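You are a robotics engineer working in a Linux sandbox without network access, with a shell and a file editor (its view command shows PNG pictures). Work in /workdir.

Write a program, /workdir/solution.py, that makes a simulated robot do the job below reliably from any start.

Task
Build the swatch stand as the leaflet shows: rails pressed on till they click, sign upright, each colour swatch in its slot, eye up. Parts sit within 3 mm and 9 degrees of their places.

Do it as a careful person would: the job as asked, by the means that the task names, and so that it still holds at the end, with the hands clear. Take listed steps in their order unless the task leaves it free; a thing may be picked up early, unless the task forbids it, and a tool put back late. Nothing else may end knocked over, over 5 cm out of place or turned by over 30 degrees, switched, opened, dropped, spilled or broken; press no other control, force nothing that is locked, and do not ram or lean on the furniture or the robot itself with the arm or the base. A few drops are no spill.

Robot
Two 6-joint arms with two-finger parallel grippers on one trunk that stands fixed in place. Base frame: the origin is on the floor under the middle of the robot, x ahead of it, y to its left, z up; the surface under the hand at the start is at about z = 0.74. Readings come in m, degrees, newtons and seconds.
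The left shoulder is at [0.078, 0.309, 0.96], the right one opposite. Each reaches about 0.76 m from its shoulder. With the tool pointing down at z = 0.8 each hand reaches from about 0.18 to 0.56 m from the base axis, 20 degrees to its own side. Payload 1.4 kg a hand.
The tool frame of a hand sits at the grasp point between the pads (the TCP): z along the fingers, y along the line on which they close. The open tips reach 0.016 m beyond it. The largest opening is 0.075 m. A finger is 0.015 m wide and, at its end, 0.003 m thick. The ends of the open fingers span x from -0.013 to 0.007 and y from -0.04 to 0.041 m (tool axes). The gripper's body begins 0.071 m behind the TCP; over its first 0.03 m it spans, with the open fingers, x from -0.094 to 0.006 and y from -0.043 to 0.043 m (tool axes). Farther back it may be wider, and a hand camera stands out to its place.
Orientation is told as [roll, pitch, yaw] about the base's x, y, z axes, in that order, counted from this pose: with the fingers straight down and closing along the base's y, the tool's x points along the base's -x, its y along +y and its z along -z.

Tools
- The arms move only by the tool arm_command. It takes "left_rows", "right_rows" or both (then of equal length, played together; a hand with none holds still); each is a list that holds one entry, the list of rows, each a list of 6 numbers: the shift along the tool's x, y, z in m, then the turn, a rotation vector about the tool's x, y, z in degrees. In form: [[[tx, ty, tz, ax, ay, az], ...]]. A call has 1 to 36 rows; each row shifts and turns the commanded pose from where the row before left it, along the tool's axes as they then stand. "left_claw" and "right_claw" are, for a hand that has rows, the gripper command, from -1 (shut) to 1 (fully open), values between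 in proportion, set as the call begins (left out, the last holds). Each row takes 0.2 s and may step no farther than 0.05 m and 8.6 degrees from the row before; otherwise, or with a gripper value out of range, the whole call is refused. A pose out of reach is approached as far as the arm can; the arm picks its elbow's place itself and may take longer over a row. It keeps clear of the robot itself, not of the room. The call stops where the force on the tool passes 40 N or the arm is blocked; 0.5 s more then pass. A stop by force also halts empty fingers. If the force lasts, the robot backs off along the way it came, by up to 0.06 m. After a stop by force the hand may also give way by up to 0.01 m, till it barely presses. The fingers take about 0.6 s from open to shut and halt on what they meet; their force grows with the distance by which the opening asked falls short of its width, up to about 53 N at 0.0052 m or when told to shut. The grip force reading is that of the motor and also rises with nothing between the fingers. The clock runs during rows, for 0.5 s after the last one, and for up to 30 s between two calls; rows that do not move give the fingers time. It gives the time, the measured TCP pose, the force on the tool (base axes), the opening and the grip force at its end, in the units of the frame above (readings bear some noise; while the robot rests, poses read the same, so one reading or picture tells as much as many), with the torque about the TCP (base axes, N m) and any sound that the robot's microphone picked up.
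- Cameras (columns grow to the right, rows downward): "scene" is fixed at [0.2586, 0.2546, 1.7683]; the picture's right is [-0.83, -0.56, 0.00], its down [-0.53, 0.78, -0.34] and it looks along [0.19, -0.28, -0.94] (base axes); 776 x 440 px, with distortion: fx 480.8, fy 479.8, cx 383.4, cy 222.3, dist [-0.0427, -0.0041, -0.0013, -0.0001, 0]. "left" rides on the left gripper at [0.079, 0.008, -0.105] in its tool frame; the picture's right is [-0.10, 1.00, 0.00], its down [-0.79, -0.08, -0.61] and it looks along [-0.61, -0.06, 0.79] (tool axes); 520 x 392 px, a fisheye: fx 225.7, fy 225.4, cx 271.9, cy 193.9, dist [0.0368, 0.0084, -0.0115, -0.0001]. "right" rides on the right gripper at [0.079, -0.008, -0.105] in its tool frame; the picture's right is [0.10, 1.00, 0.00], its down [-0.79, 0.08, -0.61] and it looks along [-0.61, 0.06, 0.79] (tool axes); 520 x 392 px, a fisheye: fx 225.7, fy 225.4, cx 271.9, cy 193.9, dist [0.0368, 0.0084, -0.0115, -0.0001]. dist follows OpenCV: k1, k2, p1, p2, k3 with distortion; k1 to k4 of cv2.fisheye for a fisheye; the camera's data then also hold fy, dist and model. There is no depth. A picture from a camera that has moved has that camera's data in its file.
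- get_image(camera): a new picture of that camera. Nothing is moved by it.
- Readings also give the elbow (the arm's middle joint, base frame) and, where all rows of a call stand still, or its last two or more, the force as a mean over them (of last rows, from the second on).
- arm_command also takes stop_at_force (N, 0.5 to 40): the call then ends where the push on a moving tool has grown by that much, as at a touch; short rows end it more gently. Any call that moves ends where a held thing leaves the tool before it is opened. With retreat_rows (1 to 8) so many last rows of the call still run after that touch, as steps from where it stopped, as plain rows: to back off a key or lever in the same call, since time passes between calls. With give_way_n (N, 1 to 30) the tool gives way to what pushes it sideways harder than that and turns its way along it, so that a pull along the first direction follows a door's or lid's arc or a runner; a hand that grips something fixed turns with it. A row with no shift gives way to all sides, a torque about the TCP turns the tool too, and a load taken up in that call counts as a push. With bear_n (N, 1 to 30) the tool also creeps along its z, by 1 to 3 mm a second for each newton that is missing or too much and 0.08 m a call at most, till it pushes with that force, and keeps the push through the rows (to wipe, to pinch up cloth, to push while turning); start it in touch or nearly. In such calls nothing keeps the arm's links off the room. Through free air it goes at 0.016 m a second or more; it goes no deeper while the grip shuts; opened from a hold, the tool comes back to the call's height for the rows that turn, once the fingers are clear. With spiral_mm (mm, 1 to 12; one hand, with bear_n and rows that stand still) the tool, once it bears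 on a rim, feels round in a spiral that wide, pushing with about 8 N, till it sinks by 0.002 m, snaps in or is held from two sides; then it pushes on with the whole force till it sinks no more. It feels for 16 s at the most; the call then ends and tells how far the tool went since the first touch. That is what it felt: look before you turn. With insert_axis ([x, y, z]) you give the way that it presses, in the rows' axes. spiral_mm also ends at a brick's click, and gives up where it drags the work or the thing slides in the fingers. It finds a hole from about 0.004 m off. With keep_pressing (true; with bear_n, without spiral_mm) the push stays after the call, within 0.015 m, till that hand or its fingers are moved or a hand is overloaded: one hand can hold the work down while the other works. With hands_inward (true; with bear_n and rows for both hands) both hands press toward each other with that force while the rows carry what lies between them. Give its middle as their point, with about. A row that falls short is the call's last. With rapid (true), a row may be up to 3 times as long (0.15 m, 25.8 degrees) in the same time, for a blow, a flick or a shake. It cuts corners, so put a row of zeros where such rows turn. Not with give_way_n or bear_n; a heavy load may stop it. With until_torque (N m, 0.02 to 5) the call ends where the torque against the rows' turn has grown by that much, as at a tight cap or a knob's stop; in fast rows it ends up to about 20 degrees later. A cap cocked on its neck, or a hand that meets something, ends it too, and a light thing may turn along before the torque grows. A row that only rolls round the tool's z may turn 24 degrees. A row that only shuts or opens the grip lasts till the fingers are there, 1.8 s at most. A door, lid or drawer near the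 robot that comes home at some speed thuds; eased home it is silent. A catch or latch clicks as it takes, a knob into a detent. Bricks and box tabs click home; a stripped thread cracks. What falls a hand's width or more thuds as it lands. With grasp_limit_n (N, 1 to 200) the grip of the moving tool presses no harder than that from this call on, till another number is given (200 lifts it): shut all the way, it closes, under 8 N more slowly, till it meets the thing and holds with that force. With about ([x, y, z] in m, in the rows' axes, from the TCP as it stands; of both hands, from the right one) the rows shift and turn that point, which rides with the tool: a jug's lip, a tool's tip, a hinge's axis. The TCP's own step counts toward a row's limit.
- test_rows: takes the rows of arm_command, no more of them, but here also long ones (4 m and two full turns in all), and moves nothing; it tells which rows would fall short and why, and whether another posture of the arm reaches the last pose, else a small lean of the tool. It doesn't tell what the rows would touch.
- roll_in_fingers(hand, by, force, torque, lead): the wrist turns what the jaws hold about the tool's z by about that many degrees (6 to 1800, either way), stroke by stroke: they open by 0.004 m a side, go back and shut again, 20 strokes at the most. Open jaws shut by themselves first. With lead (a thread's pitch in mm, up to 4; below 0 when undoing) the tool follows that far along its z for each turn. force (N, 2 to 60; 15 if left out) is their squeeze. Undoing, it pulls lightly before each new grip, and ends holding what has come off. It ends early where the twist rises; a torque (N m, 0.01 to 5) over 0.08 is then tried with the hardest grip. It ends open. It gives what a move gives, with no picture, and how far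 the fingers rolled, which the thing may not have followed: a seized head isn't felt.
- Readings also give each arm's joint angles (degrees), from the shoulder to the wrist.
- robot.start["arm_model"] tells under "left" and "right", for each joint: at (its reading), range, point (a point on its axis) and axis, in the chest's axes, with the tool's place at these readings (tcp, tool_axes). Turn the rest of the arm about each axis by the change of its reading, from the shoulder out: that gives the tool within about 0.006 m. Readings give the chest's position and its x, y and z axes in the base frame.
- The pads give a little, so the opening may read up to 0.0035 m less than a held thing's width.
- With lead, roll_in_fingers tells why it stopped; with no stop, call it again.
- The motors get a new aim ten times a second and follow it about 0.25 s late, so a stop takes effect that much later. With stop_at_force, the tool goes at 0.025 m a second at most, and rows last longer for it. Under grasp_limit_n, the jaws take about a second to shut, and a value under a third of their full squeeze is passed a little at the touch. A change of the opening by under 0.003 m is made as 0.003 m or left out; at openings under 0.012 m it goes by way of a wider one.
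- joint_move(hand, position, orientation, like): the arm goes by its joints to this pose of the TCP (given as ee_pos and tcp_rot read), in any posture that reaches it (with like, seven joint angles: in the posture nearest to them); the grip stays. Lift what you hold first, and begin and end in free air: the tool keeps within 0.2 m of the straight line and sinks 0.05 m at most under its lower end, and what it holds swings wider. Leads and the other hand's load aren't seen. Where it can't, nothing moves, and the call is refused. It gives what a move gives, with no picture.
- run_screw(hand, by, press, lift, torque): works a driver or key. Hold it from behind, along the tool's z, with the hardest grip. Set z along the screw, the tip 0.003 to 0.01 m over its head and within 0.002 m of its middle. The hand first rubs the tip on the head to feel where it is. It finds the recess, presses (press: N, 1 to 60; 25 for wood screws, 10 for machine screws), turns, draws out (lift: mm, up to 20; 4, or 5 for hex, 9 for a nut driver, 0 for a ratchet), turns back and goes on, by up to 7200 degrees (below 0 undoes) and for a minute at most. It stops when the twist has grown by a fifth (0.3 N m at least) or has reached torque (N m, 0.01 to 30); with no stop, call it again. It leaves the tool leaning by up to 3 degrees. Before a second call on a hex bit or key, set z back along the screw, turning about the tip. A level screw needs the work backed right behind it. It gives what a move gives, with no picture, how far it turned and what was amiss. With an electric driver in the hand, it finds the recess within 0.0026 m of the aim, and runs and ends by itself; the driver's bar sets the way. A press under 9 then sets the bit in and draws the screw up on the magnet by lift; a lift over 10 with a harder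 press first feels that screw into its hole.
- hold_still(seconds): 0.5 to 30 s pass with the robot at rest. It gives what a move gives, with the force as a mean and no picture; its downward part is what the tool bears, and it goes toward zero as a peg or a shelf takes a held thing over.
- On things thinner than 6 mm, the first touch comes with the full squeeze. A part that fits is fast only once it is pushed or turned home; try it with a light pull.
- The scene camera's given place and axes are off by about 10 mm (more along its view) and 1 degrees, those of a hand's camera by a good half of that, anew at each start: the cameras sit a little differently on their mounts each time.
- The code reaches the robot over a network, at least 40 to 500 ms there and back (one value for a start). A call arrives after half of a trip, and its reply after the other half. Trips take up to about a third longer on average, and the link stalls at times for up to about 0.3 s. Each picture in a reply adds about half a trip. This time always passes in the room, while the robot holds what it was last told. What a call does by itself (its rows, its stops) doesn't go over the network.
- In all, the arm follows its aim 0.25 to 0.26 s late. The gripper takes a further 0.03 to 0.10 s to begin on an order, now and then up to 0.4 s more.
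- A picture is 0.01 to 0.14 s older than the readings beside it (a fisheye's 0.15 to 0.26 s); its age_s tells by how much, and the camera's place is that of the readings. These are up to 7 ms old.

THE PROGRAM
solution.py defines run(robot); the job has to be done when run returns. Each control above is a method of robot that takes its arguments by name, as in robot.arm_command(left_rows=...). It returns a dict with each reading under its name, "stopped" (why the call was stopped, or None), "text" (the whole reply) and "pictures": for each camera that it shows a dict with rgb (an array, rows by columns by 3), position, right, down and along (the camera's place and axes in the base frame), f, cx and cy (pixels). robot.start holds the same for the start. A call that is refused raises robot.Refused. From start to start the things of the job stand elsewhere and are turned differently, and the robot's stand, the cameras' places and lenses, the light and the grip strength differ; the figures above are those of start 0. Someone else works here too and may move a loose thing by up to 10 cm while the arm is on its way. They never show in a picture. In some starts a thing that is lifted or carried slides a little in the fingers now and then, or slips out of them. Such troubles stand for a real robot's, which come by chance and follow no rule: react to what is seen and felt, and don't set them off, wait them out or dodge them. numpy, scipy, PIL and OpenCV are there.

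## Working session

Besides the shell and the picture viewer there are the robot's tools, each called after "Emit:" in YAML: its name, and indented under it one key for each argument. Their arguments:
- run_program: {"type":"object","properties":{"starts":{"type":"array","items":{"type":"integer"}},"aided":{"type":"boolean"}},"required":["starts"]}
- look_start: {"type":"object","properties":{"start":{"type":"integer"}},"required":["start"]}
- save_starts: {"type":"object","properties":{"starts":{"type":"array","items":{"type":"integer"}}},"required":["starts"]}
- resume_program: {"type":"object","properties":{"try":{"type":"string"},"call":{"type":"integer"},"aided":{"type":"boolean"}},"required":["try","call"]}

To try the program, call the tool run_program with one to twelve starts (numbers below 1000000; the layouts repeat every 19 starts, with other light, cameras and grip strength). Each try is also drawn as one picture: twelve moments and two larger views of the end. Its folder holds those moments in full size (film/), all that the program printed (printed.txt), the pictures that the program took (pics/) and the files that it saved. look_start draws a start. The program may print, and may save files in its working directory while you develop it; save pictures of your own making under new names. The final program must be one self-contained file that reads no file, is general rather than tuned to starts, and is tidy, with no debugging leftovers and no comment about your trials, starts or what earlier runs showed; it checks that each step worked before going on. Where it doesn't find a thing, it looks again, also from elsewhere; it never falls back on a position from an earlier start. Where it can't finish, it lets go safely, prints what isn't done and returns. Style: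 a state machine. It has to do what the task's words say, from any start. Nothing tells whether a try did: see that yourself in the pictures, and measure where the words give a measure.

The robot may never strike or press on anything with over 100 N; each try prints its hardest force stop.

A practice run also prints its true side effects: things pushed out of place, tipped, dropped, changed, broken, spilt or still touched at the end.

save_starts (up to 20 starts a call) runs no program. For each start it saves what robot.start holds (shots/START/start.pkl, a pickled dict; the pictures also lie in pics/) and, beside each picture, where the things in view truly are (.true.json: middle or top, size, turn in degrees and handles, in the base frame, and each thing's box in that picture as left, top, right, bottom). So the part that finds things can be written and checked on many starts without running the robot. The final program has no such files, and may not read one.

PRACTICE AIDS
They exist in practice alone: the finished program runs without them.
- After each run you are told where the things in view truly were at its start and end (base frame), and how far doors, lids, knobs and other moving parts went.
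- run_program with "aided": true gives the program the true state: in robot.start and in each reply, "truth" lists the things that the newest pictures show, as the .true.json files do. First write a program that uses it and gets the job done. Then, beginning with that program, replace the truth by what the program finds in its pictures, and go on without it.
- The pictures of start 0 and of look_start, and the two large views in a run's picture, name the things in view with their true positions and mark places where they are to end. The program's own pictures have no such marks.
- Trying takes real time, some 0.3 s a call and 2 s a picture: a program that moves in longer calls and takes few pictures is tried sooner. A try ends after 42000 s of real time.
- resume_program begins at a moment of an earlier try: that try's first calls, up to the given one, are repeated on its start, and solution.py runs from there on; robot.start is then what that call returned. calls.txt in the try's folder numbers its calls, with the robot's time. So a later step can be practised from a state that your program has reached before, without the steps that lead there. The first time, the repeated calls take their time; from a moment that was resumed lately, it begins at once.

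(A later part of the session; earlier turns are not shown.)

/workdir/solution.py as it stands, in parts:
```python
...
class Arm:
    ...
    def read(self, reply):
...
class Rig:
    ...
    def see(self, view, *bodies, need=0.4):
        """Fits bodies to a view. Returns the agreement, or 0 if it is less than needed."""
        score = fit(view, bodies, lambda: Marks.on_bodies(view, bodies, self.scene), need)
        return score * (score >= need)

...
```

Emit:
run_program:
  starts: [282,283,284,285,286,287,288,289,290,291,292,293]

```text
start 282: the program ran to its end; ended at 1559 s after 585 calls; force stops 0; side effects: none; picture: runs/047_start282/film.png
truly, at the start (base frame, m): swatch stand plinth middle [0.562, 0.046, 0.753], turned -132.0 degrees; colour swatch middle [0.485, -0.325, 0.769], turned -90.0 degrees; colour swatch middle [0.551, 0.419, 0.769], turned -87.0 degrees; colour swatch middle [0.558, 0.279, 0.769], turned -87.0 degrees; colour swatch middle [0.545, -0.185, 0.769], turned -90.0 degrees; colour swatch middle [0.485, -0.185, 0.769], turned -90.0 degrees; colour swatch middle [0.555, 0.349, 0.769], turned -87.0 degrees; colour swatch middle [0.495, 0.346, 0.769], turned -87.0 degrees; colour swatch middle [0.491, 0.416, 0.769], turned -87.0 degrees; colour swatch middle [0.545, -0.255, 0.769], turned -90.0 degrees; colour swatch middle [0.498, 0.276, 0.769], turned -87.0 degrees; colour swatch middle [0.485, -0.255, 0.769], turned -90.0 degrees; colour swatch middle [0.545, -0.325, 0.769], turned -90.0 degrees; header sign middle [0.67, -0.255, 0.808], turned -90.0 degrees; low rail middle [0.615, 0.352, 0.752], turned -87.0 degrees; middle rail middle [0.605, -0.255, 0.76], turned -90.0 degrees
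truly, at the end (base frame, m): swatch stand plinth middle [0.346, 0.006, 0.753], turned -178.0 degrees; colour swatch middle [0.403, 0.072, 0.784], turned 2.0 degrees; colour swatch middle [0.364, 0.068, 0.784], turned -178.0 degrees; colour swatch middle [0.324, 0.067, 0.784], turned 2.0 degrees; colour swatch middle [0.283, 0.068, 0.784], turned -178.0 degrees; colour swatch middle [0.405, 0.022, 0.8], turned -179.0 degrees; colour swatch middle [0.365, 0.02, 0.8], turned -178.0 degrees; colour swatch middle [0.325, 0.017, 0.8], turned -178.0 degrees; colour swatch middle [0.285, 0.018, 0.8], turned -178.0 degrees; colour swatch middle [0.407, -0.026, 0.816], turned -179.0 degrees; colour swatch middle [0.367, -0.027, 0.816], turned 2.0 degrees; colour swatch middle [0.327, -0.029, 0.816], turned -178.0 degrees; colour swatch middle [0.287, -0.03, 0.816], turned 2.0 degrees; header sign middle [0.349, -0.072, 0.817], turned -178.0 degrees; low rail middle [0.344, 0.068, 0.761], turned -178.0 degrees; middle rail middle [0.345, 0.02, 0.769], turned -178.0 degrees

start 283: the program ran to its end; ended at 2177 s after 783 calls; force stops 0; side effects: none; picture: runs/047_start283/film.png
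truly, at the start (base frame, m): swatch stand plinth middle [0.454, 0.006, 0.753], turned -80.0 degrees; colour swatch middle [0.435, -0.375, 0.769], turned -90.0 degrees; colour swatch middle [0.504, 0.366, 0.769], turned -91.0 degrees; colour swatch middle [0.501, 0.226, 0.769], turned -91.0 degrees; colour swatch middle [0.495, -0.235, 0.769], turned -90.0 degrees; colour swatch middle [0.435, -0.235, 0.769], turned -90.0 degrees; colour swatch middle [0.502, 0.296, 0.769], turned -91.0 degrees; colour swatch middle [0.442, 0.297, 0.769], turned -91.0 degrees; colour swatch middle [0.444, 0.367, 0.769], turned -91.0 degrees; colour swatch middle [0.495, -0.305, 0.769], turned -90.0 degrees; colour swatch middle [0.441, 0.227, 0.769], turned -91.0 degrees; colour swatch middle [0.435, -0.305, 0.769], turned -90.0 degrees; colour swatch middle [0.495, -0.375, 0.769], turned -90.0 degrees; header sign middle [0.62, -0.305, 0.808], turned -90.0 degrees; low rail middle [0.562, 0.295, 0.752], turned -91.0 degrees; middle rail middle [0.524, -0.301, 0.755], turned 92.0 degrees
truly, at the end (base frame, m): swatch stand plinth middle [0.363, -0.001, 0.753], turned -179.0 degrees; colour swatch middle [0.422, 0.063, 0.784], turned 1.0 degrees; colour swatch middle [0.343, -0.037, 0.816], turned -179.0 degrees; colour swatch middle [0.341, 0.061, 0.784], turned 1.0 degrees; colour swatch middle [0.301, 0.06, 0.784], turned -179.0 degrees; colour swatch middle [0.422, 0.014, 0.8], turned -179.0 degrees; colour swatch middle [0.382, 0.013, 0.8], turned 1.0 degrees; colour swatch middle [0.342, 0.013, 0.8], turned 0.0 degrees; colour swatch middle [0.384, -0.035, 0.816], turned -179.0 degrees; colour swatch middle [0.423, -0.034, 0.816], turned 1.0 degrees; colour swatch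 middle [0.302, 0.012, 0.8], turned 0.0 degrees; colour swatch middle [0.381, 0.062, 0.784], turned 0.0 degrees; colour swatch middle [0.303, -0.036, 0.816], turned 1.0 degrees; header sign middle [0.365, -0.079, 0.817], turned -179.0 degrees; low rail middle [0.361, 0.061, 0.761], turned -179.0 degrees; middle rail middle [0.362, 0.013, 0.769], turned -179.0 degrees
Not done: purple swatch

start 284: the program ran to its end; ended at 1691 s after 625 calls; force stops 0; side effects: none; picture: runs/047_start284/film.png
truly, at the start (base frame, m): swatch stand plinth middle [0.496, -0.018, 0.753], turned -104.0 degrees; colour swatch middle [0.435, -0.375, 0.769], turned -90.0 degrees; colour swatch middle [0.502, 0.354, 0.769], turned -91.0 degrees; colour swatch middle [0.5, 0.214, 0.769], turned -91.0 degrees; colour swatch middle [0.495, -0.235, 0.769], turned -90.0 degrees; colour swatch middle [0.435, -0.235, 0.769], turned -90.0 degrees; colour swatch middle [0.501, 0.284, 0.769], turned -91.0 degrees; colour swatch middle [0.441, 0.285, 0.769], turned -91.0 degrees; colour swatch middle [0.442, 0.355, 0.769], turned -91.0 degrees; colour swatch middle [0.495, -0.305, 0.769], turned -90.0 degrees; colour swatch middle [0.44, 0.215, 0.769], turned -91.0 degrees; colour swatch middle [0.435, -0.305, 0.769], turned -90.0 degrees; colour swatch middle [0.495, -0.375, 0.769], turned -90.0 degrees; header sign middle [0.62, -0.305, 0.808], turned -90.0 degrees; low rail middle [0.561, 0.283, 0.752], turned -91.0 degrees; middle rail middle [0.546, -0.331, 0.755], turned -88.0 degrees
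truly, at the end (base frame, m): swatch stand plinth middle [0.348, -0.002, 0.753], turned -177.0 degrees; colour swatch middle [0.404, 0.065, 0.784], turned 3.0 degrees; colour swatch middle [0.365, 0.061, 0.784], turned -178.0 degrees; colour swatch middle [0.325, 0.059, 0.784], turned 3.0 degrees; colour swatch middle [0.285, 0.057, 0.784], turned -177.0 degrees; colour swatch middle [0.407, 0.015, 0.8], turned -177.0 degrees; colour swatch middle [0.368, 0.013, 0.8], turned 3.0 degrees; colour swatch middle [0.328, 0.011, 0.8], turned 2.0 degrees; colour swatch middle [0.287, 0.011, 0.8], turned -177.0 degrees; colour swatch middle [0.409, -0.033, 0.816], turned -177.0 degrees; colour swatch middle [0.37, -0.035, 0.816], turned 3.0 degrees; colour swatch middle [0.329, -0.037, 0.816], turned 3.0 degrees; colour swatch middle [0.289, -0.039, 0.816], turned 3.0 degrees; header sign middle [0.52, -0.312, 0.754], turned -90.0 degrees; low rail middle [0.345, 0.06, 0.761], turned 3.0 degrees; middle rail middle [0.347, 0.012, 0.769], turned -177.0 degrees
Not done: sign

start 285: the program ran to its end; ended at 1326 s after 555 calls; force stops 0; side effects: none; picture: runs/047_start285/film.png
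truly, at the start (base frame, m): swatch stand plinth middle [0.468, 0.013, 0.753], turned -165.0 degrees; colour swatch middle [0.435, -0.375, 0.769], turned -90.0 degrees; colour swatch middle [0.504, 0.371, 0.769], turned -93.0 degrees; colour swatch middle [0.496, 0.232, 0.769], turned -93.0 degrees; colour swatch middle [0.495, -0.235, 0.769], turned -90.0 degrees; colour swatch middle [0.435, -0.235, 0.769], turned -90.0 degrees; colour swatch middle [0.5, 0.302, 0.769], turned -93.0 degrees; colour swatch middle [0.44, 0.305, 0.769], turned -93.0 degrees; colour swatch middle [0.444, 0.375, 0.769], turned -93.0 degrees; colour swatch middle [0.495, -0.305, 0.769], turned -90.0 degrees; colour swatch middle [0.437, 0.235, 0.769], turned -93.0 degrees; colour swatch middle [0.435, -0.305, 0.769], turned -90.0 degrees; colour swatch middle [0.495, -0.375, 0.769], turned -90.0 degrees; header sign middle [0.62, -0.305, 0.808], turned -90.0 degrees; low rail middle [0.56, 0.298, 0.752], turned -93.0 degrees; middle rail middle [0.555, -0.305, 0.76], turned -90.0 degrees
truly, at the end (base frame, m): swatch stand plinth middle [0.355, -0.002, 0.753], turned -180.0 degrees; colour swatch middle [0.415, 0.06, 0.784], turned 0.0 degrees; colour swatch middle [0.375, 0.06, 0.784], turned -180.0 degrees; colour swatch middle [0.334, 0.06, 0.784], turned 0.0 degrees; colour swatch middle [0.294, 0.059, 0.784], turned -180.0 degrees; colour swatch middle [0.415, 0.012, 0.8], turned 180.0 degrees; colour swatch middle [0.375, 0.012, 0.8], turned 180.0 degrees; colour swatch middle [0.335, 0.012, 0.8], turned 180.0 degrees; colour swatch middle [0.294, 0.012, 0.8], turned -180.0 degrees; colour swatch middle [0.415, -0.036, 0.816], turned 0.0 degrees; colour swatch middle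 [0.375, -0.036, 0.816], turned 0.0 degrees; colour swatch middle [0.335, -0.037, 0.816], turned 0.0 degrees; colour swatch middle [0.295, -0.036, 0.816], turned 1.0 degrees; header sign middle [0.356, -0.078, 0.817], turned -180.0 degrees; low rail middle [0.355, 0.06, 0.761], turned -180.0 degrees; middle rail middle [0.355, 0.012, 0.769], turned 0.0 degrees

start 286: the program ran to its end; ended at 1438 s after 568 calls; force stops 0; side effects: none; picture: runs/047_start286/film.png
truly, at the start (base frame, m): swatch stand plinth middle [0.467, 0.039, 0.753], turned -179.0 degrees; colour swatch middle [0.435, -0.321, 0.769], turned -91.0 degrees; colour swatch middle [0.506, 0.422, 0.769], turned -93.0 degrees; colour swatch middle [0.499, 0.282, 0.769], turned -93.0 degrees; colour swatch middle [0.498, -0.182, 0.769], turned -91.0 degrees; colour swatch middle [0.438, -0.181, 0.769], turned -91.0 degrees; colour swatch middle [0.503, 0.352, 0.769], turned -93.0 degrees; colour swatch middle [0.443, 0.355, 0.769], turned -93.0 degrees; colour swatch middle [0.446, 0.425, 0.769], turned -93.0 degrees; colour swatch middle [0.496, -0.252, 0.769], turned -91.0 degrees; colour swatch middle [0.439, 0.285, 0.769], turned -93.0 degrees; colour swatch middle [0.436, -0.251, 0.769], turned -91.0 degrees; colour swatch middle [0.495, -0.322, 0.769], turned -91.0 degrees; header sign middle [0.621, -0.255, 0.808], turned -91.0 degrees; low rail middle [0.563, 0.349, 0.752], turned -93.0 degrees; middle rail middle [0.556, -0.253, 0.76], turned -91.0 degrees
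truly, at the end (base frame, m): swatch stand plinth middle [0.359, 0.013, 0.753], turned -178.0 degrees; colour swatch middle [0.417, 0.077, 0.784], turned 1.0 degrees; colour swatch middle [0.377, 0.076, 0.784], turned -178.0 degrees; colour swatch middle [0.337, 0.074, 0.784], turned -178.0 degrees; colour swatch middle [0.296, 0.072, 0.784], turned -178.0 degrees; colour swatch middle [0.418, 0.029, 0.8], turned -179.0 degrees; colour swatch middle [0.379, 0.028, 0.8], turned -178.0 degrees; colour swatch middle [0.339, 0.026, 0.8], turned -178.0 degrees; colour swatch middle [0.299, 0.024, 0.8], turned -178.0 degrees; colour swatch middle [0.42, -0.019, 0.816], turned -177.0 degrees; colour swatch middle [0.38, -0.02, 0.816], turned -178.0 degrees; colour swatch middle [0.34, -0.022, 0.816], turned -178.0 degrees; colour swatch middle [0.301, -0.024, 0.816], turned 1.0 degrees; header sign middle [0.363, -0.065, 0.817], turned -178.0 degrees; low rail middle [0.357, 0.075, 0.761], turned 2.0 degrees; middle rail middle [0.359, 0.027, 0.769], turned -178.0 degrees

start 287: the program ran to its end; ended at 1316 s after 574 calls; force stops 0; side effects: none; picture: runs/047_start287/film.png
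truly, at the start (base frame, m): swatch stand plinth middle [0.478, 0.052, 0.753], turned -177.0 degrees; colour swatch middle [0.435, -0.325, 0.769], turned -90.0 degrees; colour swatch middle [0.495, 0.425, 0.769], turned -90.0 degrees; colour swatch middle [0.495, 0.285, 0.769], turned -90.0 degrees; colour swatch middle [0.495, -0.185, 0.769], turned -90.0 degrees; colour swatch middle [0.435, -0.185, 0.769], turned -90.0 degrees; colour swatch middle [0.495, 0.355, 0.769], turned -90.0 degrees; colour swatch middle [0.435, 0.355, 0.769], turned -90.0 degrees; colour swatch middle [0.435, 0.425, 0.769], turned -90.0 degrees; colour swatch middle [0.495, -0.255, 0.769], turned -90.0 degrees; colour swatch middle [0.435, 0.285, 0.769], turned -90.0 degrees; colour swatch middle [0.435, -0.255, 0.769], turned -90.0 degrees; colour swatch middle [0.495, -0.325, 0.769], turned -90.0 degrees; header sign middle [0.62, -0.255, 0.808], turned -90.0 degrees; low rail middle [0.555, 0.355, 0.752], turned -90.0 degrees; middle rail middle [0.555, -0.255, 0.76], turned -90.0 degrees
truly, at the end (base frame, m): swatch stand plinth middle [0.36, 0.004, 0.753], turned -178.0 degrees; colour swatch middle [0.418, 0.068, 0.784], turned 1.0 degrees; colour swatch middle [0.378, 0.067, 0.784], turned -179.0 degrees; colour swatch middle [0.337, 0.066, 0.784], turned 1.0 degrees; colour swatch middle [0.298, 0.064, 0.784], turned -178.0 degrees; colour swatch middle [0.419, 0.02, 0.8], turned -179.0 degrees; colour swatch middle [0.379, 0.021, 0.8], turned -178.0 degrees; colour swatch middle [0.339, 0.016, 0.8], turned -178.0 degrees; colour swatch middle [0.299, 0.017, 0.8], turned -178.0 degrees; colour swatch middle [0.42, -0.028, 0.816], turned -178.0 degrees; colour swatch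 middle [0.38, -0.029, 0.816], turned 1.0 degrees; colour swatch middle [0.34, -0.03, 0.816], turned -179.0 degrees; colour swatch middle [0.3, -0.032, 0.816], turned 2.0 degrees; header sign middle [0.362, -0.073, 0.817], turned -178.0 degrees; low rail middle [0.358, 0.066, 0.761], turned -178.0 degrees; middle rail middle [0.359, 0.018, 0.769], turned -178.0 degrees

start 288: the program ran to its end; ended at 1650 s after 618 calls; force stops 0; side effects: none; picture: runs/047_start288/film.png
truly, at the start (base frame, m): swatch stand plinth middle [0.523, 0.069, 0.753], turned 37.0 degrees; colour swatch middle [0.435, -0.325, 0.769], turned -90.0 degrees; colour swatch middle [0.495, 0.425, 0.769], turned -90.0 degrees; colour swatch middle [0.495, 0.285, 0.769], turned -90.0 degrees; colour swatch middle [0.495, -0.185, 0.769], turned -90.0 degrees; colour swatch middle [0.435, -0.185, 0.769], turned -90.0 degrees; colour swatch middle [0.495, 0.355, 0.769], turned -90.0 degrees; colour swatch middle [0.435, 0.355, 0.769], turned -90.0 degrees; colour swatch middle [0.435, 0.425, 0.769], turned -90.0 degrees; colour swatch middle [0.495, -0.255, 0.769], turned -90.0 degrees; colour swatch middle [0.435, 0.285, 0.769], turned -90.0 degrees; colour swatch middle [0.435, -0.255, 0.769], turned -90.0 degrees; colour swatch middle [0.495, -0.325, 0.769], turned -90.0 degrees; header sign middle [0.62, -0.255, 0.808], turned -90.0 degrees; low rail middle [0.513, 0.376, 0.752], turned 90.0 degrees; middle rail middle [0.555, -0.255, 0.76], turned -90.0 degrees
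truly, at the end (base frame, m): swatch stand plinth middle [0.343, 0.026, 0.753], turned 180.0 degrees; colour swatch middle [0.403, 0.087, 0.784], turned -1.0 degrees; colour swatch middle [0.363, 0.086, 0.784], turned 180.0 degrees; colour swatch middle [0.323, 0.088, 0.784], turned -1.0 degrees; colour swatch middle [0.284, 0.088, 0.784], turned 179.0 degrees; colour swatch middle [0.403, 0.04, 0.8], turned 179.0 degrees; colour swatch middle [0.363, 0.04, 0.8], turned 180.0 degrees; colour swatch middle [0.323, 0.04, 0.8], turned 180.0 degrees; colour swatch middle [0.283, 0.04, 0.8], turned 180.0 degrees; colour swatch middle [0.403, -0.008, 0.816], turned -179.0 degrees; colour swatch middle [0.364, -0.009, 0.816], turned 0.0 degrees; colour swatch middle [0.323, -0.008, 0.816], turned 179.0 degrees; colour swatch middle [0.283, -0.008, 0.816], turned -1.0 degrees; header sign middle [0.597, -0.261, 0.808], turned -91.0 degrees; low rail middle [0.343, 0.088, 0.761], turned 0.0 degrees; middle rail middle [0.343, 0.04, 0.769], turned 180.0 degrees
Not done: sign

start 289: the program ran to its end; ended at 1486 s after 604 calls; force stops 0; side effects: none; picture: runs/047_start289/film.png
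truly, at the start (base frame, m): swatch stand plinth middle [0.569, 0.092, 0.753], turned 69.0 degrees; colour swatch middle [0.485, -0.275, 0.769], turned -90.0 degrees; colour swatch middle [0.562, 0.453, 0.769], turned -90.0 degrees; colour swatch middle [0.563, 0.313, 0.769], turned -90.0 degrees; colour swatch middle [0.545, -0.135, 0.769], turned -90.0 degrees; colour swatch middle [0.485, -0.135, 0.769], turned -90.0 degrees; colour swatch middle [0.563, 0.383, 0.769], turned -90.0 degrees; colour swatch middle [0.503, 0.382, 0.769], turned -90.0 degrees; colour swatch middle [0.502, 0.452, 0.769], turned -90.0 degrees; colour swatch middle [0.545, -0.205, 0.769], turned -90.0 degrees; colour swatch middle [0.503, 0.312, 0.769], turned -90.0 degrees; colour swatch middle [0.485, -0.205, 0.769], turned -90.0 degrees; colour swatch middle [0.545, -0.275, 0.769], turned -90.0 degrees; header sign middle [0.67, -0.205, 0.808], turned -90.0 degrees; low rail middle [0.623, 0.383, 0.752], turned -90.0 degrees; middle rail middle [0.615, -0.215, 0.755], turned 77.0 degrees
truly, at the end (base frame, m): swatch stand plinth middle [0.33, 0.041, 0.753], turned -179.0 degrees; colour swatch middle [0.389, 0.104, 0.784], turned -180.0 degrees; colour swatch middle [0.349, 0.104, 0.784], turned -179.0 degrees; colour swatch middle [0.309, 0.103, 0.784], turned -180.0 degrees; colour swatch middle [0.269, 0.103, 0.784], turned -179.0 degrees; colour swatch middle [0.39, 0.056, 0.8], turned 180.0 degrees; colour swatch middle [0.35, 0.056, 0.8], turned -178.0 degrees; colour swatch middle [0.31, 0.057, 0.8], turned -179.0 degrees; colour swatch middle [0.27, 0.054, 0.8], turned -179.0 degrees; colour swatch middle [0.39, 0.009, 0.816], turned -179.0 degrees; colour swatch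 middle [0.351, 0.008, 0.816], turned -178.0 degrees; colour swatch middle [0.311, 0.005, 0.816], turned -179.0 degrees; colour swatch middle [0.271, 0.006, 0.816], turned -179.0 degrees; header sign middle [0.332, -0.036, 0.817], turned -179.0 degrees; low rail middle [0.329, 0.103, 0.761], turned -179.0 degrees; middle rail middle [0.33, 0.055, 0.769], turned -179.0 degrees

start 290: the program ran to its end; ended at 1410 s after 597 calls; force stops 0; side effects: none; picture: runs/047_start290/film.png
truly, at the start (base frame, m): swatch stand plinth middle [0.537, 0.028, 0.753], turned 101.0 degrees; colour swatch middle [0.435, -0.325, 0.769], turned -90.0 degrees; colour swatch middle [0.502, 0.432, 0.769], turned -89.0 degrees; colour swatch middle [0.504, 0.292, 0.769], turned -89.0 degrees; colour swatch middle [0.495, -0.185, 0.769], turned -90.0 degrees; colour swatch middle [0.435, -0.185, 0.769], turned -90.0 degrees; colour swatch middle [0.503, 0.362, 0.769], turned -89.0 degrees; colour swatch middle [0.443, 0.361, 0.769], turned -89.0 degrees; colour swatch middle [0.442, 0.431, 0.769], turned -89.0 degrees; colour swatch middle [0.495, -0.255, 0.769], turned -90.0 degrees; colour swatch middle [0.444, 0.291, 0.769], turned -89.0 degrees; colour swatch middle [0.435, -0.255, 0.769], turned -90.0 degrees; colour swatch middle [0.495, -0.325, 0.769], turned -90.0 degrees; header sign middle [0.62, -0.255, 0.808], turned -90.0 degrees; low rail middle [0.563, 0.363, 0.752], turned -89.0 degrees; middle rail middle [0.555, -0.255, 0.76], turned -90.0 degrees
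truly, at the end (base frame, m): swatch stand plinth middle [0.352, 0.02, 0.753], turned -180.0 degrees; colour swatch middle [0.411, 0.082, 0.784], turned 0.0 degrees; colour swatch middle [0.372, 0.082, 0.784], turned 179.0 degrees; colour swatch middle [0.332, 0.081, 0.784], turned 0.0 degrees; colour swatch middle [0.291, 0.083, 0.784], turned -180.0 degrees; colour swatch middle [0.412, 0.034, 0.8], turned 179.0 degrees; colour swatch middle [0.372, 0.034, 0.8], turned -180.0 degrees; colour swatch middle [0.332, 0.031, 0.8], turned -180.0 degrees; colour swatch middle [0.292, 0.031, 0.8], turned -180.0 degrees; colour swatch middle [0.412, -0.014, 0.816], turned -180.0 degrees; colour swatch middle [0.372, -0.014, 0.816], turned 1.0 degrees; colour swatch middle [0.332, -0.014, 0.816], turned 180.0 degrees; colour swatch middle [0.292, -0.015, 0.816], turned -1.0 degrees; header sign middle [0.353, -0.062, 0.817], turned -180.0 degrees; low rail middle [0.352, 0.082, 0.761], turned -180.0 degrees; middle rail middle [0.352, 0.034, 0.769], turned -180.0 degrees

start 291: the program ran to its end; ended at 1367 s after 549 calls; force stops 0; side effects: none; picture: runs/047_start291/film.png
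truly, at the start (base frame, m): swatch stand plinth middle [0.466, 0.036, 0.753], turned -174.0 degrees; colour swatch middle [0.438, -0.326, 0.769], turned -93.0 degrees; colour swatch middle [0.495, 0.425, 0.769], turned -90.0 degrees; colour swatch middle [0.495, 0.285, 0.769], turned -90.0 degrees; colour swatch middle [0.507, -0.19, 0.769], turned -93.0 degrees; colour swatch middle [0.447, -0.186, 0.769], turned -93.0 degrees; colour swatch middle [0.495, 0.355, 0.769], turned -90.0 degrees; colour swatch middle [0.435, 0.355, 0.769], turned -90.0 degrees; colour swatch middle [0.435, 0.425, 0.769], turned -90.0 degrees; colour swatch middle [0.502, -0.26, 0.769], turned -93.0 degrees; colour swatch middle [0.435, 0.285, 0.769], turned -90.0 degrees; colour swatch middle [0.442, -0.256, 0.769], turned -93.0 degrees; colour swatch middle [0.498, -0.33, 0.769], turned -93.0 degrees; header sign middle [0.627, -0.267, 0.808], turned -93.0 degrees; low rail middle [0.555, 0.355, 0.752], turned -90.0 degrees; middle rail middle [0.562, -0.263, 0.76], turned -93.0 degrees
truly, at the end (base frame, m): swatch stand plinth middle [0.354, 0.009, 0.753], turned -178.0 degrees; colour swatch middle [0.412, 0.073, 0.784], turned 2.0 degrees; colour swatch middle [0.372, 0.072, 0.784], turned -178.0 degrees; colour swatch middle [0.332, 0.07, 0.784], turned -178.0 degrees; colour swatch middle [0.292, 0.069, 0.784], turned -178.0 degrees; colour swatch middle [0.413, 0.025, 0.8], turned -178.0 degrees; colour swatch middle [0.374, 0.024, 0.8], turned -178.0 degrees; colour swatch middle [0.334, 0.022, 0.8], turned -178.0 degrees; colour swatch middle [0.294, 0.021, 0.8], turned -178.0 degrees; colour swatch middle [0.415, -0.023, 0.816], turned -178.0 degrees; colour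 swatch middle [0.376, -0.024, 0.816], turned -177.0 degrees; colour swatch middle [0.335, -0.026, 0.816], turned -178.0 degrees; colour swatch middle [0.296, -0.027, 0.816], turned 2.0 degrees; header sign middle [0.358, -0.069, 0.817], turned -178.0 degrees; low rail middle [0.352, 0.071, 0.761], turned -178.0 degrees; middle rail middle [0.354, 0.023, 0.769], turned -178.0 degrees

start 292: the program ran to its end; ended at 1375 s after 575 calls; force stops 0; side effects: none; picture: runs/047_start292/film.png
truly, at the start (base frame, m): swatch stand plinth middle [0.542, 0.029, 0.753], turned -104.0 degrees; colour swatch middle [0.485, -0.325, 0.769], turned -90.0 degrees; colour swatch middle [0.545, 0.405, 0.769], turned -87.0 degrees; colour swatch middle [0.553, 0.265, 0.769], turned -87.0 degrees; colour swatch middle [0.545, -0.185, 0.769], turned -90.0 degrees; colour swatch middle [0.485, -0.185, 0.769], turned -90.0 degrees; colour swatch middle [0.549, 0.335, 0.769], turned -87.0 degrees; colour swatch middle [0.489, 0.331, 0.769], turned -87.0 degrees; colour swatch middle [0.485, 0.401, 0.769], turned -87.0 degrees; colour swatch middle [0.545, -0.255, 0.769], turned -90.0 degrees; colour swatch middle [0.494, 0.261, 0.769], turned -87.0 degrees; colour swatch middle [0.485, -0.255, 0.769], turned -90.0 degrees; colour swatch middle [0.545, -0.325, 0.769], turned -90.0 degrees; header sign middle [0.67, -0.255, 0.808], turned -90.0 degrees; low rail middle [0.609, 0.339, 0.752], turned -87.0 degrees; middle rail middle [0.605, -0.255, 0.76], turned -90.0 degrees
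truly, at the end (base frame, m): swatch stand plinth middle [0.347, -0.005, 0.753], turned 180.0 degrees; colour swatch middle [0.407, 0.056, 0.784], turned 0.0 degrees; colour swatch middle [0.367, 0.057, 0.784], turned -179.0 degrees; colour swatch middle [0.327, 0.057, 0.784], turned 0.0 degrees; colour swatch middle [0.287, 0.057, 0.784], turned 180.0 degrees; colour swatch middle [0.407, 0.011, 0.8], turned 180.0 degrees; colour swatch middle [0.367, 0.009, 0.8], turned 0.0 degrees; colour swatch middle [0.327, 0.009, 0.8], turned 0.0 degrees; colour swatch middle [0.287, 0.009, 0.8], turned 180.0 degrees; colour swatch middle [0.407, -0.039, 0.816], turned 180.0 degrees; colour swatch middle [0.367, -0.039, 0.816], turned 1.0 degrees; colour swatch middle [0.327, -0.039, 0.816], turned 179.0 degrees; colour swatch middle [0.287, -0.039, 0.816], turned 0.0 degrees; header sign middle [0.347, -0.083, 0.817], turned 180.0 degrees; low rail middle [0.347, 0.057, 0.761], turned 180.0 degrees; middle rail middle [0.347, 0.009, 0.769], turned 180.0 degrees

start 293: the program ran to its end; ended at 1452 s after 586 calls; force stops 0; side effects: none; picture: runs/047_start293/film.png
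truly, at the start (base frame, m): swatch stand plinth middle [0.547, 0.051, 0.753], turned -179.0 degrees; colour swatch middle [0.485, -0.325, 0.769], turned -90.0 degrees; colour swatch middle [0.551, 0.41, 0.769], turned -93.0 degrees; colour swatch middle [0.545, 0.27, 0.769], turned -93.0 degrees; colour swatch middle [0.545, -0.185, 0.769], turned -90.0 degrees; colour swatch middle [0.485, -0.185, 0.769], turned -90.0 degrees; colour swatch middle [0.548, 0.34, 0.769], turned -93.0 degrees; colour swatch middle [0.488, 0.343, 0.769], turned -93.0 degrees; colour swatch middle [0.491, 0.413, 0.769], turned -93.0 degrees; colour swatch middle [0.545, -0.255, 0.769], turned -90.0 degrees; colour swatch middle [0.485, 0.273, 0.769], turned -93.0 degrees; colour swatch middle [0.485, -0.255, 0.769], turned -90.0 degrees; colour swatch middle [0.545, -0.325, 0.769], turned -90.0 degrees; header sign middle [0.67, -0.255, 0.808], turned -90.0 degrees; low rail middle [0.608, 0.337, 0.752], turned -93.0 degrees; middle rail middle [0.578, -0.245, 0.755], turned 88.0 degrees
truly, at the end (base frame, m): swatch stand plinth middle [0.363, 0.005, 0.753], turned -178.0 degrees; colour swatch middle [0.42, 0.07, 0.784], turned 2.0 degrees; colour swatch middle [0.38, 0.068, 0.784], turned -178.0 degrees; colour swatch middle [0.34, 0.067, 0.784], turned 1.0 degrees; colour swatch middle [0.3, 0.065, 0.784], turned -178.0 degrees; colour swatch middle [0.423, 0.022, 0.8], turned -178.0 degrees; colour swatch middle [0.382, 0.02, 0.8], turned -178.0 degrees; colour swatch middle [0.342, 0.019, 0.8], turned -177.0 degrees; colour swatch middle [0.302, 0.017, 0.8], turned -178.0 degrees; colour swatch middle [0.424, -0.026, 0.816], turned -178.0 degrees; colour swatch middle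 [0.384, -0.028, 0.816], turned 2.0 degrees; colour swatch middle [0.345, -0.029, 0.816], turned -178.0 degrees; colour swatch middle [0.304, -0.031, 0.816], turned 2.0 degrees; header sign middle [0.367, -0.073, 0.817], turned -178.0 degrees; low rail middle [0.361, 0.067, 0.761], turned -178.0 degrees; middle rail middle [0.363, 0.019, 0.769], turned -178.0 degrees
```

```bash
cd /workdir; cp v/solution_046.py solution.py; python3 - <<'EOF'
import glob,re
for d in sorted(glob.glob('/workdir/runs/047_*')):
    t=open(d+'/say.txt').read()
    tr=re.findall(r'TROUBLE (.*)',t)
    if 'lead_in' not in t: print(d[-3:],'no sign',tr);continue
    t=t[t.rindex('lead_in'):]
    L=re.findall(r'see \d+ sign.*\n(?:.*see.*\n)*  # left \S+ \[(.*)\]',t)
    print(d[-3:],'straighten',t.count('straighten'),'lean',[x.split()[3] for x in L],tr)
EOF
```

```text
282 straighten 1 lean ['-3.7', '-0.4', '-0.5'] []
283 straighten 1 lean ['2.6', '-1.3', '-1.', '-1.'] ['the plinth has moved', 'the low rail slipped out of the fingers', 'the purple swatch has left its place']
284 no sign ['the plinth has moved', 'the sign slipped out of the fingers', 'there is no way to take the sign', 'there is no way to take the sign', 'there is no way to take the sign', 'there is no way to take the sign', 'there is no way to take the sign', 'there is no way to take the sign', 'there is no way to take the sign', 'there is no way to take the sign']
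285 straighten 0 lean ['1.5', '1.6'] []
286 straighten 0 lean ['-1.1', '-1.1'] ['the plinth has moved']
287 straighten 2 lean ['-2.6', '-4.1', '-0.6', '-0.4'] ['the plinth has moved']
288 no sign ['the low rail has come down beside its seat', 'the low rail has come down beside its seat', 'the sign slipped out of the fingers']
289 straighten 1 lean ['-4.1', '-0.4', '-0.9'] []
290 straighten 4 lean ['-3.7', '2.4', '-4.2', '-4.2', '-4.1', '-4.2'] []
291 straighten 0 lean ['-0.6', '-0.7'] ['the plinth has moved']
292 straighten 1 lean ['2.9', '-0.8', '-0.7'] []
293 straighten 1 lean ['2.7', '-0.8', '-0.9'] []
```

```bash
cd /workdir; cmp solution.py v/solution_046.py && echo "solution = built 046"; grep -n "# \['" runs/047_start283/say.txt | cut -c1-330; for s in 284 288; do echo "--- $s"; awk '/grasp sign/{f=1} f' runs/047_start$s/say.txt | grep -v "see [0-9]* \(tray\|plinth\)" | head -34 | cut -c1-150; done
```

```text
solution = built 046
15:  # ['white', 'grey ', 'black', 'yello', 'teal ', 'brown'] [[58.0, 53.0, 45.0], [55.0, 53.0, 58.0], [51.0, 46.0, 46.0], [150.0, 122.0, 34.0], [41.0, 77.0, 77.0], [79.0, 57.0, 48.0]]
21:  # ['grey ', 'black', 'white', 'yello', 'teal ', 'brown'] [[84.0, 78.0, 66.0], [64.0, 62.0, 58.0], [119.0, 111.0, 94.0], [148.0, 120.0, 32.0], [43.0, 84.0, 84.0], [96.0, 71.0, 56.0]]
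25:  # ['purpl', 'blue ', 'grey ', 'yello', 'teal ', 'brown', 'red s', 'orang', 'green', 'black', 'white', 'pink '] [[118.0, 43.0, 35.0], [103.0, 73.0, 48.0], [48.0, 90.0, 50.0], [56.0, 52.0, 43.0], [191.0, 179.0, 159.0], [193.0, 94.0, 116.0]]
31:  # ['purpl', 'blue ', 'grey ', 'yello', 'teal ', 'brown', 'red s', 'orang', 'green', 'black', 'white', 'pink '] [[146.0, 53.0, 43.0], [106.0, 75.0, 50.0], [56.0, 102.0, 57.0], [53.0, 49.0, 41.0], [185.0, 173.0, 154.0], [192.0, 94.0, 115.0]]
--- 284
  # grasp sign 1.7 right 20.0 [  0.   16.  180.   20.    0.    8.  854.8]
   494 r to [ 516.8 -347.6  929.9] err [ 1.8 -0.9  0.2] [-0.6 -0.3  0.2] F [-4.  1. -1.] op 19.7
   see 495 sign 0.79 OK 103 d [-0.3  0.3 -0.7] [ 0.1  0.1 -0. ]
   496 r to [ 533.2 -349.1  894.9] err [0.1 1.9 0.9] [ 0.5  0.  -0.2] F [-4.  1. -1.] op 19.7
   see 497 sign 0.76 OK 164 d [ 0.   0.3 -0.2] [-0.1  0.1  0.1]
   498 r to [ 533.8 -348.7  869.8] err [-0.6  1.3 -1.2] [0.3 0.3 0. ] F [ 1. -0.  1.] op 19.7
   see 499 sign 0.7 OK 167 d [-0.  -0.1 -0. ] [-0.   0.   0.1]
   500 r to [ 534.  -348.9  869.7] err [0.1 0.7 0.6] [ 0.3 -0.1  0.1] F [-2.  1. -1.] op 19.7
== 500 lift t 1187.4 cpu 106.08
   501 r play  [ 534.  -348.4  870.3] F [0.7, 0.2, 0.6] op 3.2  
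   502 r to [ 534.  -348.4  888.3] err [-1.3 -1.3 -2.3] [-0.2  0.3  0. ] F [-8.  1. -2.] op 3.2
  # TROUBLE the sign slipped out of the fingers
== 503 back_off t 1192.3 cpu 106.1
   504 r to [ 440.5 -354.   980.6] err [-1.5 -0.2 -0.5] [-0.  -0.1 -0.1] F [2. 0. 2.] op 0.0
   505 r to [ 330. -340.  930.] err [ 0.6  0.1 -0.7] [ 0.1 -0.1  0.2] F [ 2. -0.  1.] op 0.0
== 505 search t 1202.2 cpu 106.16
   506 r to [ 446.1 -328.8  896.5] err [-0.1 -0.2 -0.9] [ 0.   0.2 -0.2] F [-2.  1. -1.] op 74.8
   hunt 507 sign 0.91 [ 503.2 -352.4  745.6] 84.77 up [-1.   0.1  0.1]
  # located sign 0.91 [ 503.2 -352.4  745.6] 84.77 [-1.   0.1  0.1]
== 507 draw_plinth t 1205.3 cpu 113.65
  # room 21.74 15.82 1.16
== 507 next_part t 1205.3 cpu 113.9
== 507 read_part t 1205.3 cpu 113.91
   508 r to [ 426.4 -345.3  831. ] err [ 0.1 -0.6  0.5] [-0.1  0.1 -0.7] F [ 2.  1. -0.] op 74.8
   see 509 sign 0.91 OK 397 d [ 0.3 -0.1  0.2] [ 0.1  0.1 -0.2]
   see 510 sign 0.89 OK 397 d [-0.  0.  0.] [-0.  0. -0.]
   see 510 sign 0.87 OK 316 d [-0.2 -0.4 -0.2] [ 0.2 -0.1  0.3]
  # turn None [(np.float32(236.21606), False), (np.float32(182.69287), True)]
== 510 pick t 1216.7 cpu 114.48
  # TROUBLE there is no way to take the sign
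== 510 back_off t 1216.7 cpu 117.85
   511 r to [ 330. -340.  930.] err [-1.5  0.8 -1.2] [ 0.1  0.2 -0. ] F [-0.  1. -1.] op 74.8
== 511 search t 1225.6 cpu 117.88
   512 r to [ 435.5 -343.3  896.5] err [-0.6 -0.7  0.1] [0.  0.1 0.1] F [-2.  0. -1.] op 74.8
--- 288
  # grasp sign 1.73 right 20.0 [  0.   16.  180.   20.    0.    8.  854.9]
   518 r to [ 531.2 -274.9  930.1] err [ 0.3 -0.7 -0.8] [ 0.1 -0.1 -0.1] F [-1.  0.  0.] op 19.6
   see 519 sign 0.8 OK 97 d [-0.3  0.4 -0.6] [ 0.   0.  -0.1]
   520 r to [ 547.5 -274.5  895. ] err [ 1.7 -0.4 -0.4] [-0.1  0.   0.2] F [-2.  0. -0.] op 19.6
   see 521 sign 0.58 OK 163 d [ 0.4 -0.2  0.3] [-0.   0.1  0.1]
   522 r to [ 548.4 -274.5  869.8] err [ 0.2 -0.2 -2.3] [-0.1 -0.   0.2] F [3. 0. 1.] op 19.6
   see 523 sign 0.57 OK 180 d [-0.3 -0.5 -0.5] [0.2 0.1 0. ]
   524 r to [ 548.5 -275.1  869.7] err [-3.1  1.  -2.5] [-0.1  0.7 -0.2] F [ 2. -0.  0.] op 19.6
   525 r to [ 548.5 -275.1  869.7] err [-0.3 -0.1 -1.7] [ 0.2  0.4 -0. ] F [-0. -0. -0.] op 19.6
== 525 lift t 1255.6 cpu 222.96
   526 r play  [ 547.9 -275.2  869.1] F [-2.8, 0.8, -0.1] op 3.2  
   527 r to [ 547.9 -275.2  887.1] err [-0.8  0.3 -0.6] [ 0.  -0.   0.1] F [-7. -0. -4.] op 3.2
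  # TROUBLE the sign slipped out of the fingers
== 528 back_off t 1260.0 cpu 222.98
   529 r to [ 469.5 -294.2  978.7] err [1.6 0.1 1.3] [-0.2 -0.6  0.1] F [4. 0. 0.] op 0.0
   530 r to [ 330. -340.  930.] err [ 2.4 -1.2  0.9] [-0.2 -0.4  0.2] F [ 2. -1.  2.] op 0.0
== 530 search t 1269.3 cpu 223.04
   531 r to [ 456.9 -267.8  896.5] err [-1.9  0.4  0.3] [-0.1 -0.1 -0. ] F [-3. -1.  0.] op 74.4
   533 r to [ 330. -340.  930.] err [-1.9  0.4 -1. ] [-0.2  0.6  0.1] F [2. 0. 0.] op 74.4
   534 l to [ 400.1 -107.3  896.5] err [-1.4 -1.   1.5] [ 0.2 -0.3 -0.5] F [-2.  2. -0.] op 75.0
  # located sign 0.0 [ 525.2 -273.5  806.2] -91.18 [ 0. -0.  1.]
   536 l to [330. 340. 930.] err [ 0.3 -1.3  1.4] [-0.5 -0.5  0.2] F [2. 0. 0.] op 75.0
   537 r to [ 471.6 -258.4  896.5] err [ 1.8 -0.2  0.7] [ 0.2 -0.2  0.3] F [-2. -1. -1.] op 74.4
   539 r to [ 509.5 -201.3  896.5] err [-1.7 -1.6 -1.7] [-0.6  0.4 -0. ] F [ 1.  0. -0.] op 74.4
   541 r to [ 330. -340.  930.] err [-2.1 -1.4 -0.3] [-0.4  0.3  0.1] F [1. 0. 0.] op 74.4
   542 l to [408.2 -96.6 896.5] err [-1.8  0.3  0.4] [ 0.1 -0.1 -0.4] F [-2.  2. -1.] op 75.0
  # located sign 0.0 [ 525.2 -273.5  806.2] -91.18 [ 0. -0.  1.]
   544 l to [330. 340. 930.] err [2.2 0.3 1.5] [-0.2 -0.3  0.4] F [ 2. -0.  0.] op 75.0
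   545 r to [ 261.4 -262.5  896.5] err [ 0.9 -0.   1.1] [ 0.2 -0.3  0.1] F [ 2. -0.  1.] op 74.4
   547 r to [ 295.6 -322.   896.5] err [-2.2 -0.2 -1. ] [0.1 0.8 0. ] F [ 0.  1. -0.] op 74.4
   550 r to [ 295.9 -203.2  896.5] err [-1.  -1.2 -1. ] [-1.   0.   0.3] F [-1. -1.  0.] op 74.4
  # located sign 0.0 [ 525.2 -273.5  806.2] -91.18 [ 0. -0.  1.]
   552 r to [ 330. -340.  930.] err [-1.3  1.1 -1. ] [0.1 0.3 0. ] F [-2.  1. -1.] op 74.4
   553 l to [485.   78.3 896.5] err [-0.1  0.6  0.5] [-0.3 -0.2  0. ] F [-2.  2.  1.] op 75.0
```

```bash
cd /workdir; grep -n -A32 "^def swatch_colour" src/a_base.py | cut -c1-170; awk '/straighten/{f=1} f' runs/047_start290/say.txt | grep -v "see [0-9]* \(tray\|sign\)" | head -24 | cut -c1-140
```

```text
986:def swatch_colour(views, swatch):
987-    """The colour of a swatch in a tray: the hue of its face, as bright as its top edge is beside the strip's top."""
988-    def colour(view, spots):
989-        pixels = view.project(apply(swatch.T, list(spots)))
990-        return np.median(sample(view.rgb, pixels), 0) * view.gain + 1, view.sees(pixels).mean()
991-
992-    face, ratios = colour(views[0], product(range(-9, 10, 3), (0,), range(26, 45, 3)))[0], []
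993-    for view in views:
994-        top, shows = colour(view, product(range(-6, 7, 2), (0,), (swatch.height,)))
995-        strip = colour(view, product((-31, -26, -21, 21, 26, 31), (-3, 0, 3), (STRIP_TOP - TRAY_FLOOR,)))[0]
996-        ratios += [top.mean() / strip.mean()] * (1 + 4 * int(shows > 0.5))
997-    return face / face.mean() * np.median(ratios) * np.mean(COLOURS["tray"] * SIDE_LIGHT)
998-
999-
1000-def name_colours(colours, names):
1001-    """Gives each measured colour a different one of the names."""
1002-    def features(rgb):
1003-        return np.log(np.asarray(rgb, float) + 15) @ OPPONENT.T
1004-    lit = [COLOURS[name] * SIDE_LIGHT for name in names]
1005-    cost = np.linalg.norm(features(colours)[:, None] - features(lit), axis=2)
1006-    return [names[k] for k in linear_sum_assignment(cost ** 2)[1]]
1007-
1008-
1009-def grid(half_x, half_y, step_x, step_y, rotation=np.eye(3)):
1010-    xs, ys = (step * np.arange(-(half // step), half // step + 1) for half, step in ((half_x, step_x), (half_y, step_y)))
1011-    return np.array([(x, y, 0) for x in xs for y in ys]) @ rotation.T
== 502 straighten t 1194.3 cpu 106.53
   503 l to [330. 340. 930.] err [ 0.7 -1.8  1. ] [ 0.  -0.5 -0.2] F [1. 0. 0.] op 0.0
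   504 r to [337.5 -64.2 944.4] err [-0.7  0.  -0.9] [-0.3  0.1  0.1] F [ 1. -0. -1.] op 31.8
   see 505 plinth+ 0.71 OK 1066 d [0.1 0.6 0. ] [ 0.  -0.  -0.1]
   see 505 plinth+ 0.71 OK 1058 d [ 0.2  0.6 -0. ] [-0.1 -0.  -0.2]
   506 r to [337.2 -64.  909.4] err [3.6 4.1 1.4] [ 0.9 -0.9 -0.1] F [-1. -0.  1.] op 31.8
   see 507 plinth+ 0.68 OK 1041 d [-0.1  0.2 -0.3] [ 0.   0.  -0.1]
   see 507 plinth+ 0.68 OK 1048 d [-0.1  0.1 -0.2] [-0.   0.1 -0.1]
   508 r to [337.2 -63.9 909.4] err [-2.9 -2.2 -2.5] [-0.5  0.6 -0.1] F [0. 0. 1.] op 31.8
   509 r to [337.1 -63.9 884.4] err [2.9 1.6 1.9] [ 0.4 -0.6 -0.1] F [-1.  1.  0.] op 31.8
   see 510 plinth+ 0.69 OK 1050 d [-0.1 -0.1  0.1] [ 0.   0.  -0.1]
   see 510 plinth+ 0.69 OK 1050 d [-0.1 -0.1  0.1] [ 0.   0.  -0.1]
   511 r to [337.  -64.  884.4] err [-3.1 -2.6 -2.8] [-0.6  0.6  0.1] F [ 1.  2. -1.] op 31.8
   512 r to [337.  -64.  884.4] err [1.5 1.7 1.2] [ 0.4 -0.5  0.1] F [ 1.  0. -1.] op 31.8
   513 r play  [338.8 -61.5 886.1] F [1.1, 0.5, -0.8] op 5.9  
   514 r play  [339.  -61.3 886.2] F [0.0, -0.8, -1.3] op 31.8  
   515 r to [339.  -61.3 931.2] err [-2.8 -2.7 -0.9] [-0.4  0.4 -0.1] F [-0. -1. -2.] op 31.8
== 515 check t 1223.7 cpu 108.52
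   516 l to [364.1 139.8 900.4] err [-0.   1.3 -0.9] [0.2 0.3 0.3] F [-1.  1.  0.] op 0.0
   see 517 plinth+ 0.72 OK 1155 d [ 0.1 -0.5 -0.2] [-0.   0.   0.1]
   see 517 plinth+ 0.72 OK 1149 d [ 0.2 -0.5 -0.3] [0.  0.  0.1]
  # left 0.92 [-0.5  0.  -1.3  2.4  0.1  0.5]
== 517 straighten t 1227.6 cpu 109.28
   518 l to [330. 340. 930.] err [-0.3 -0.9  0.7] [ 0.  -0.3 -0.1] F [ 1. -1. -1.] op 0.0
```

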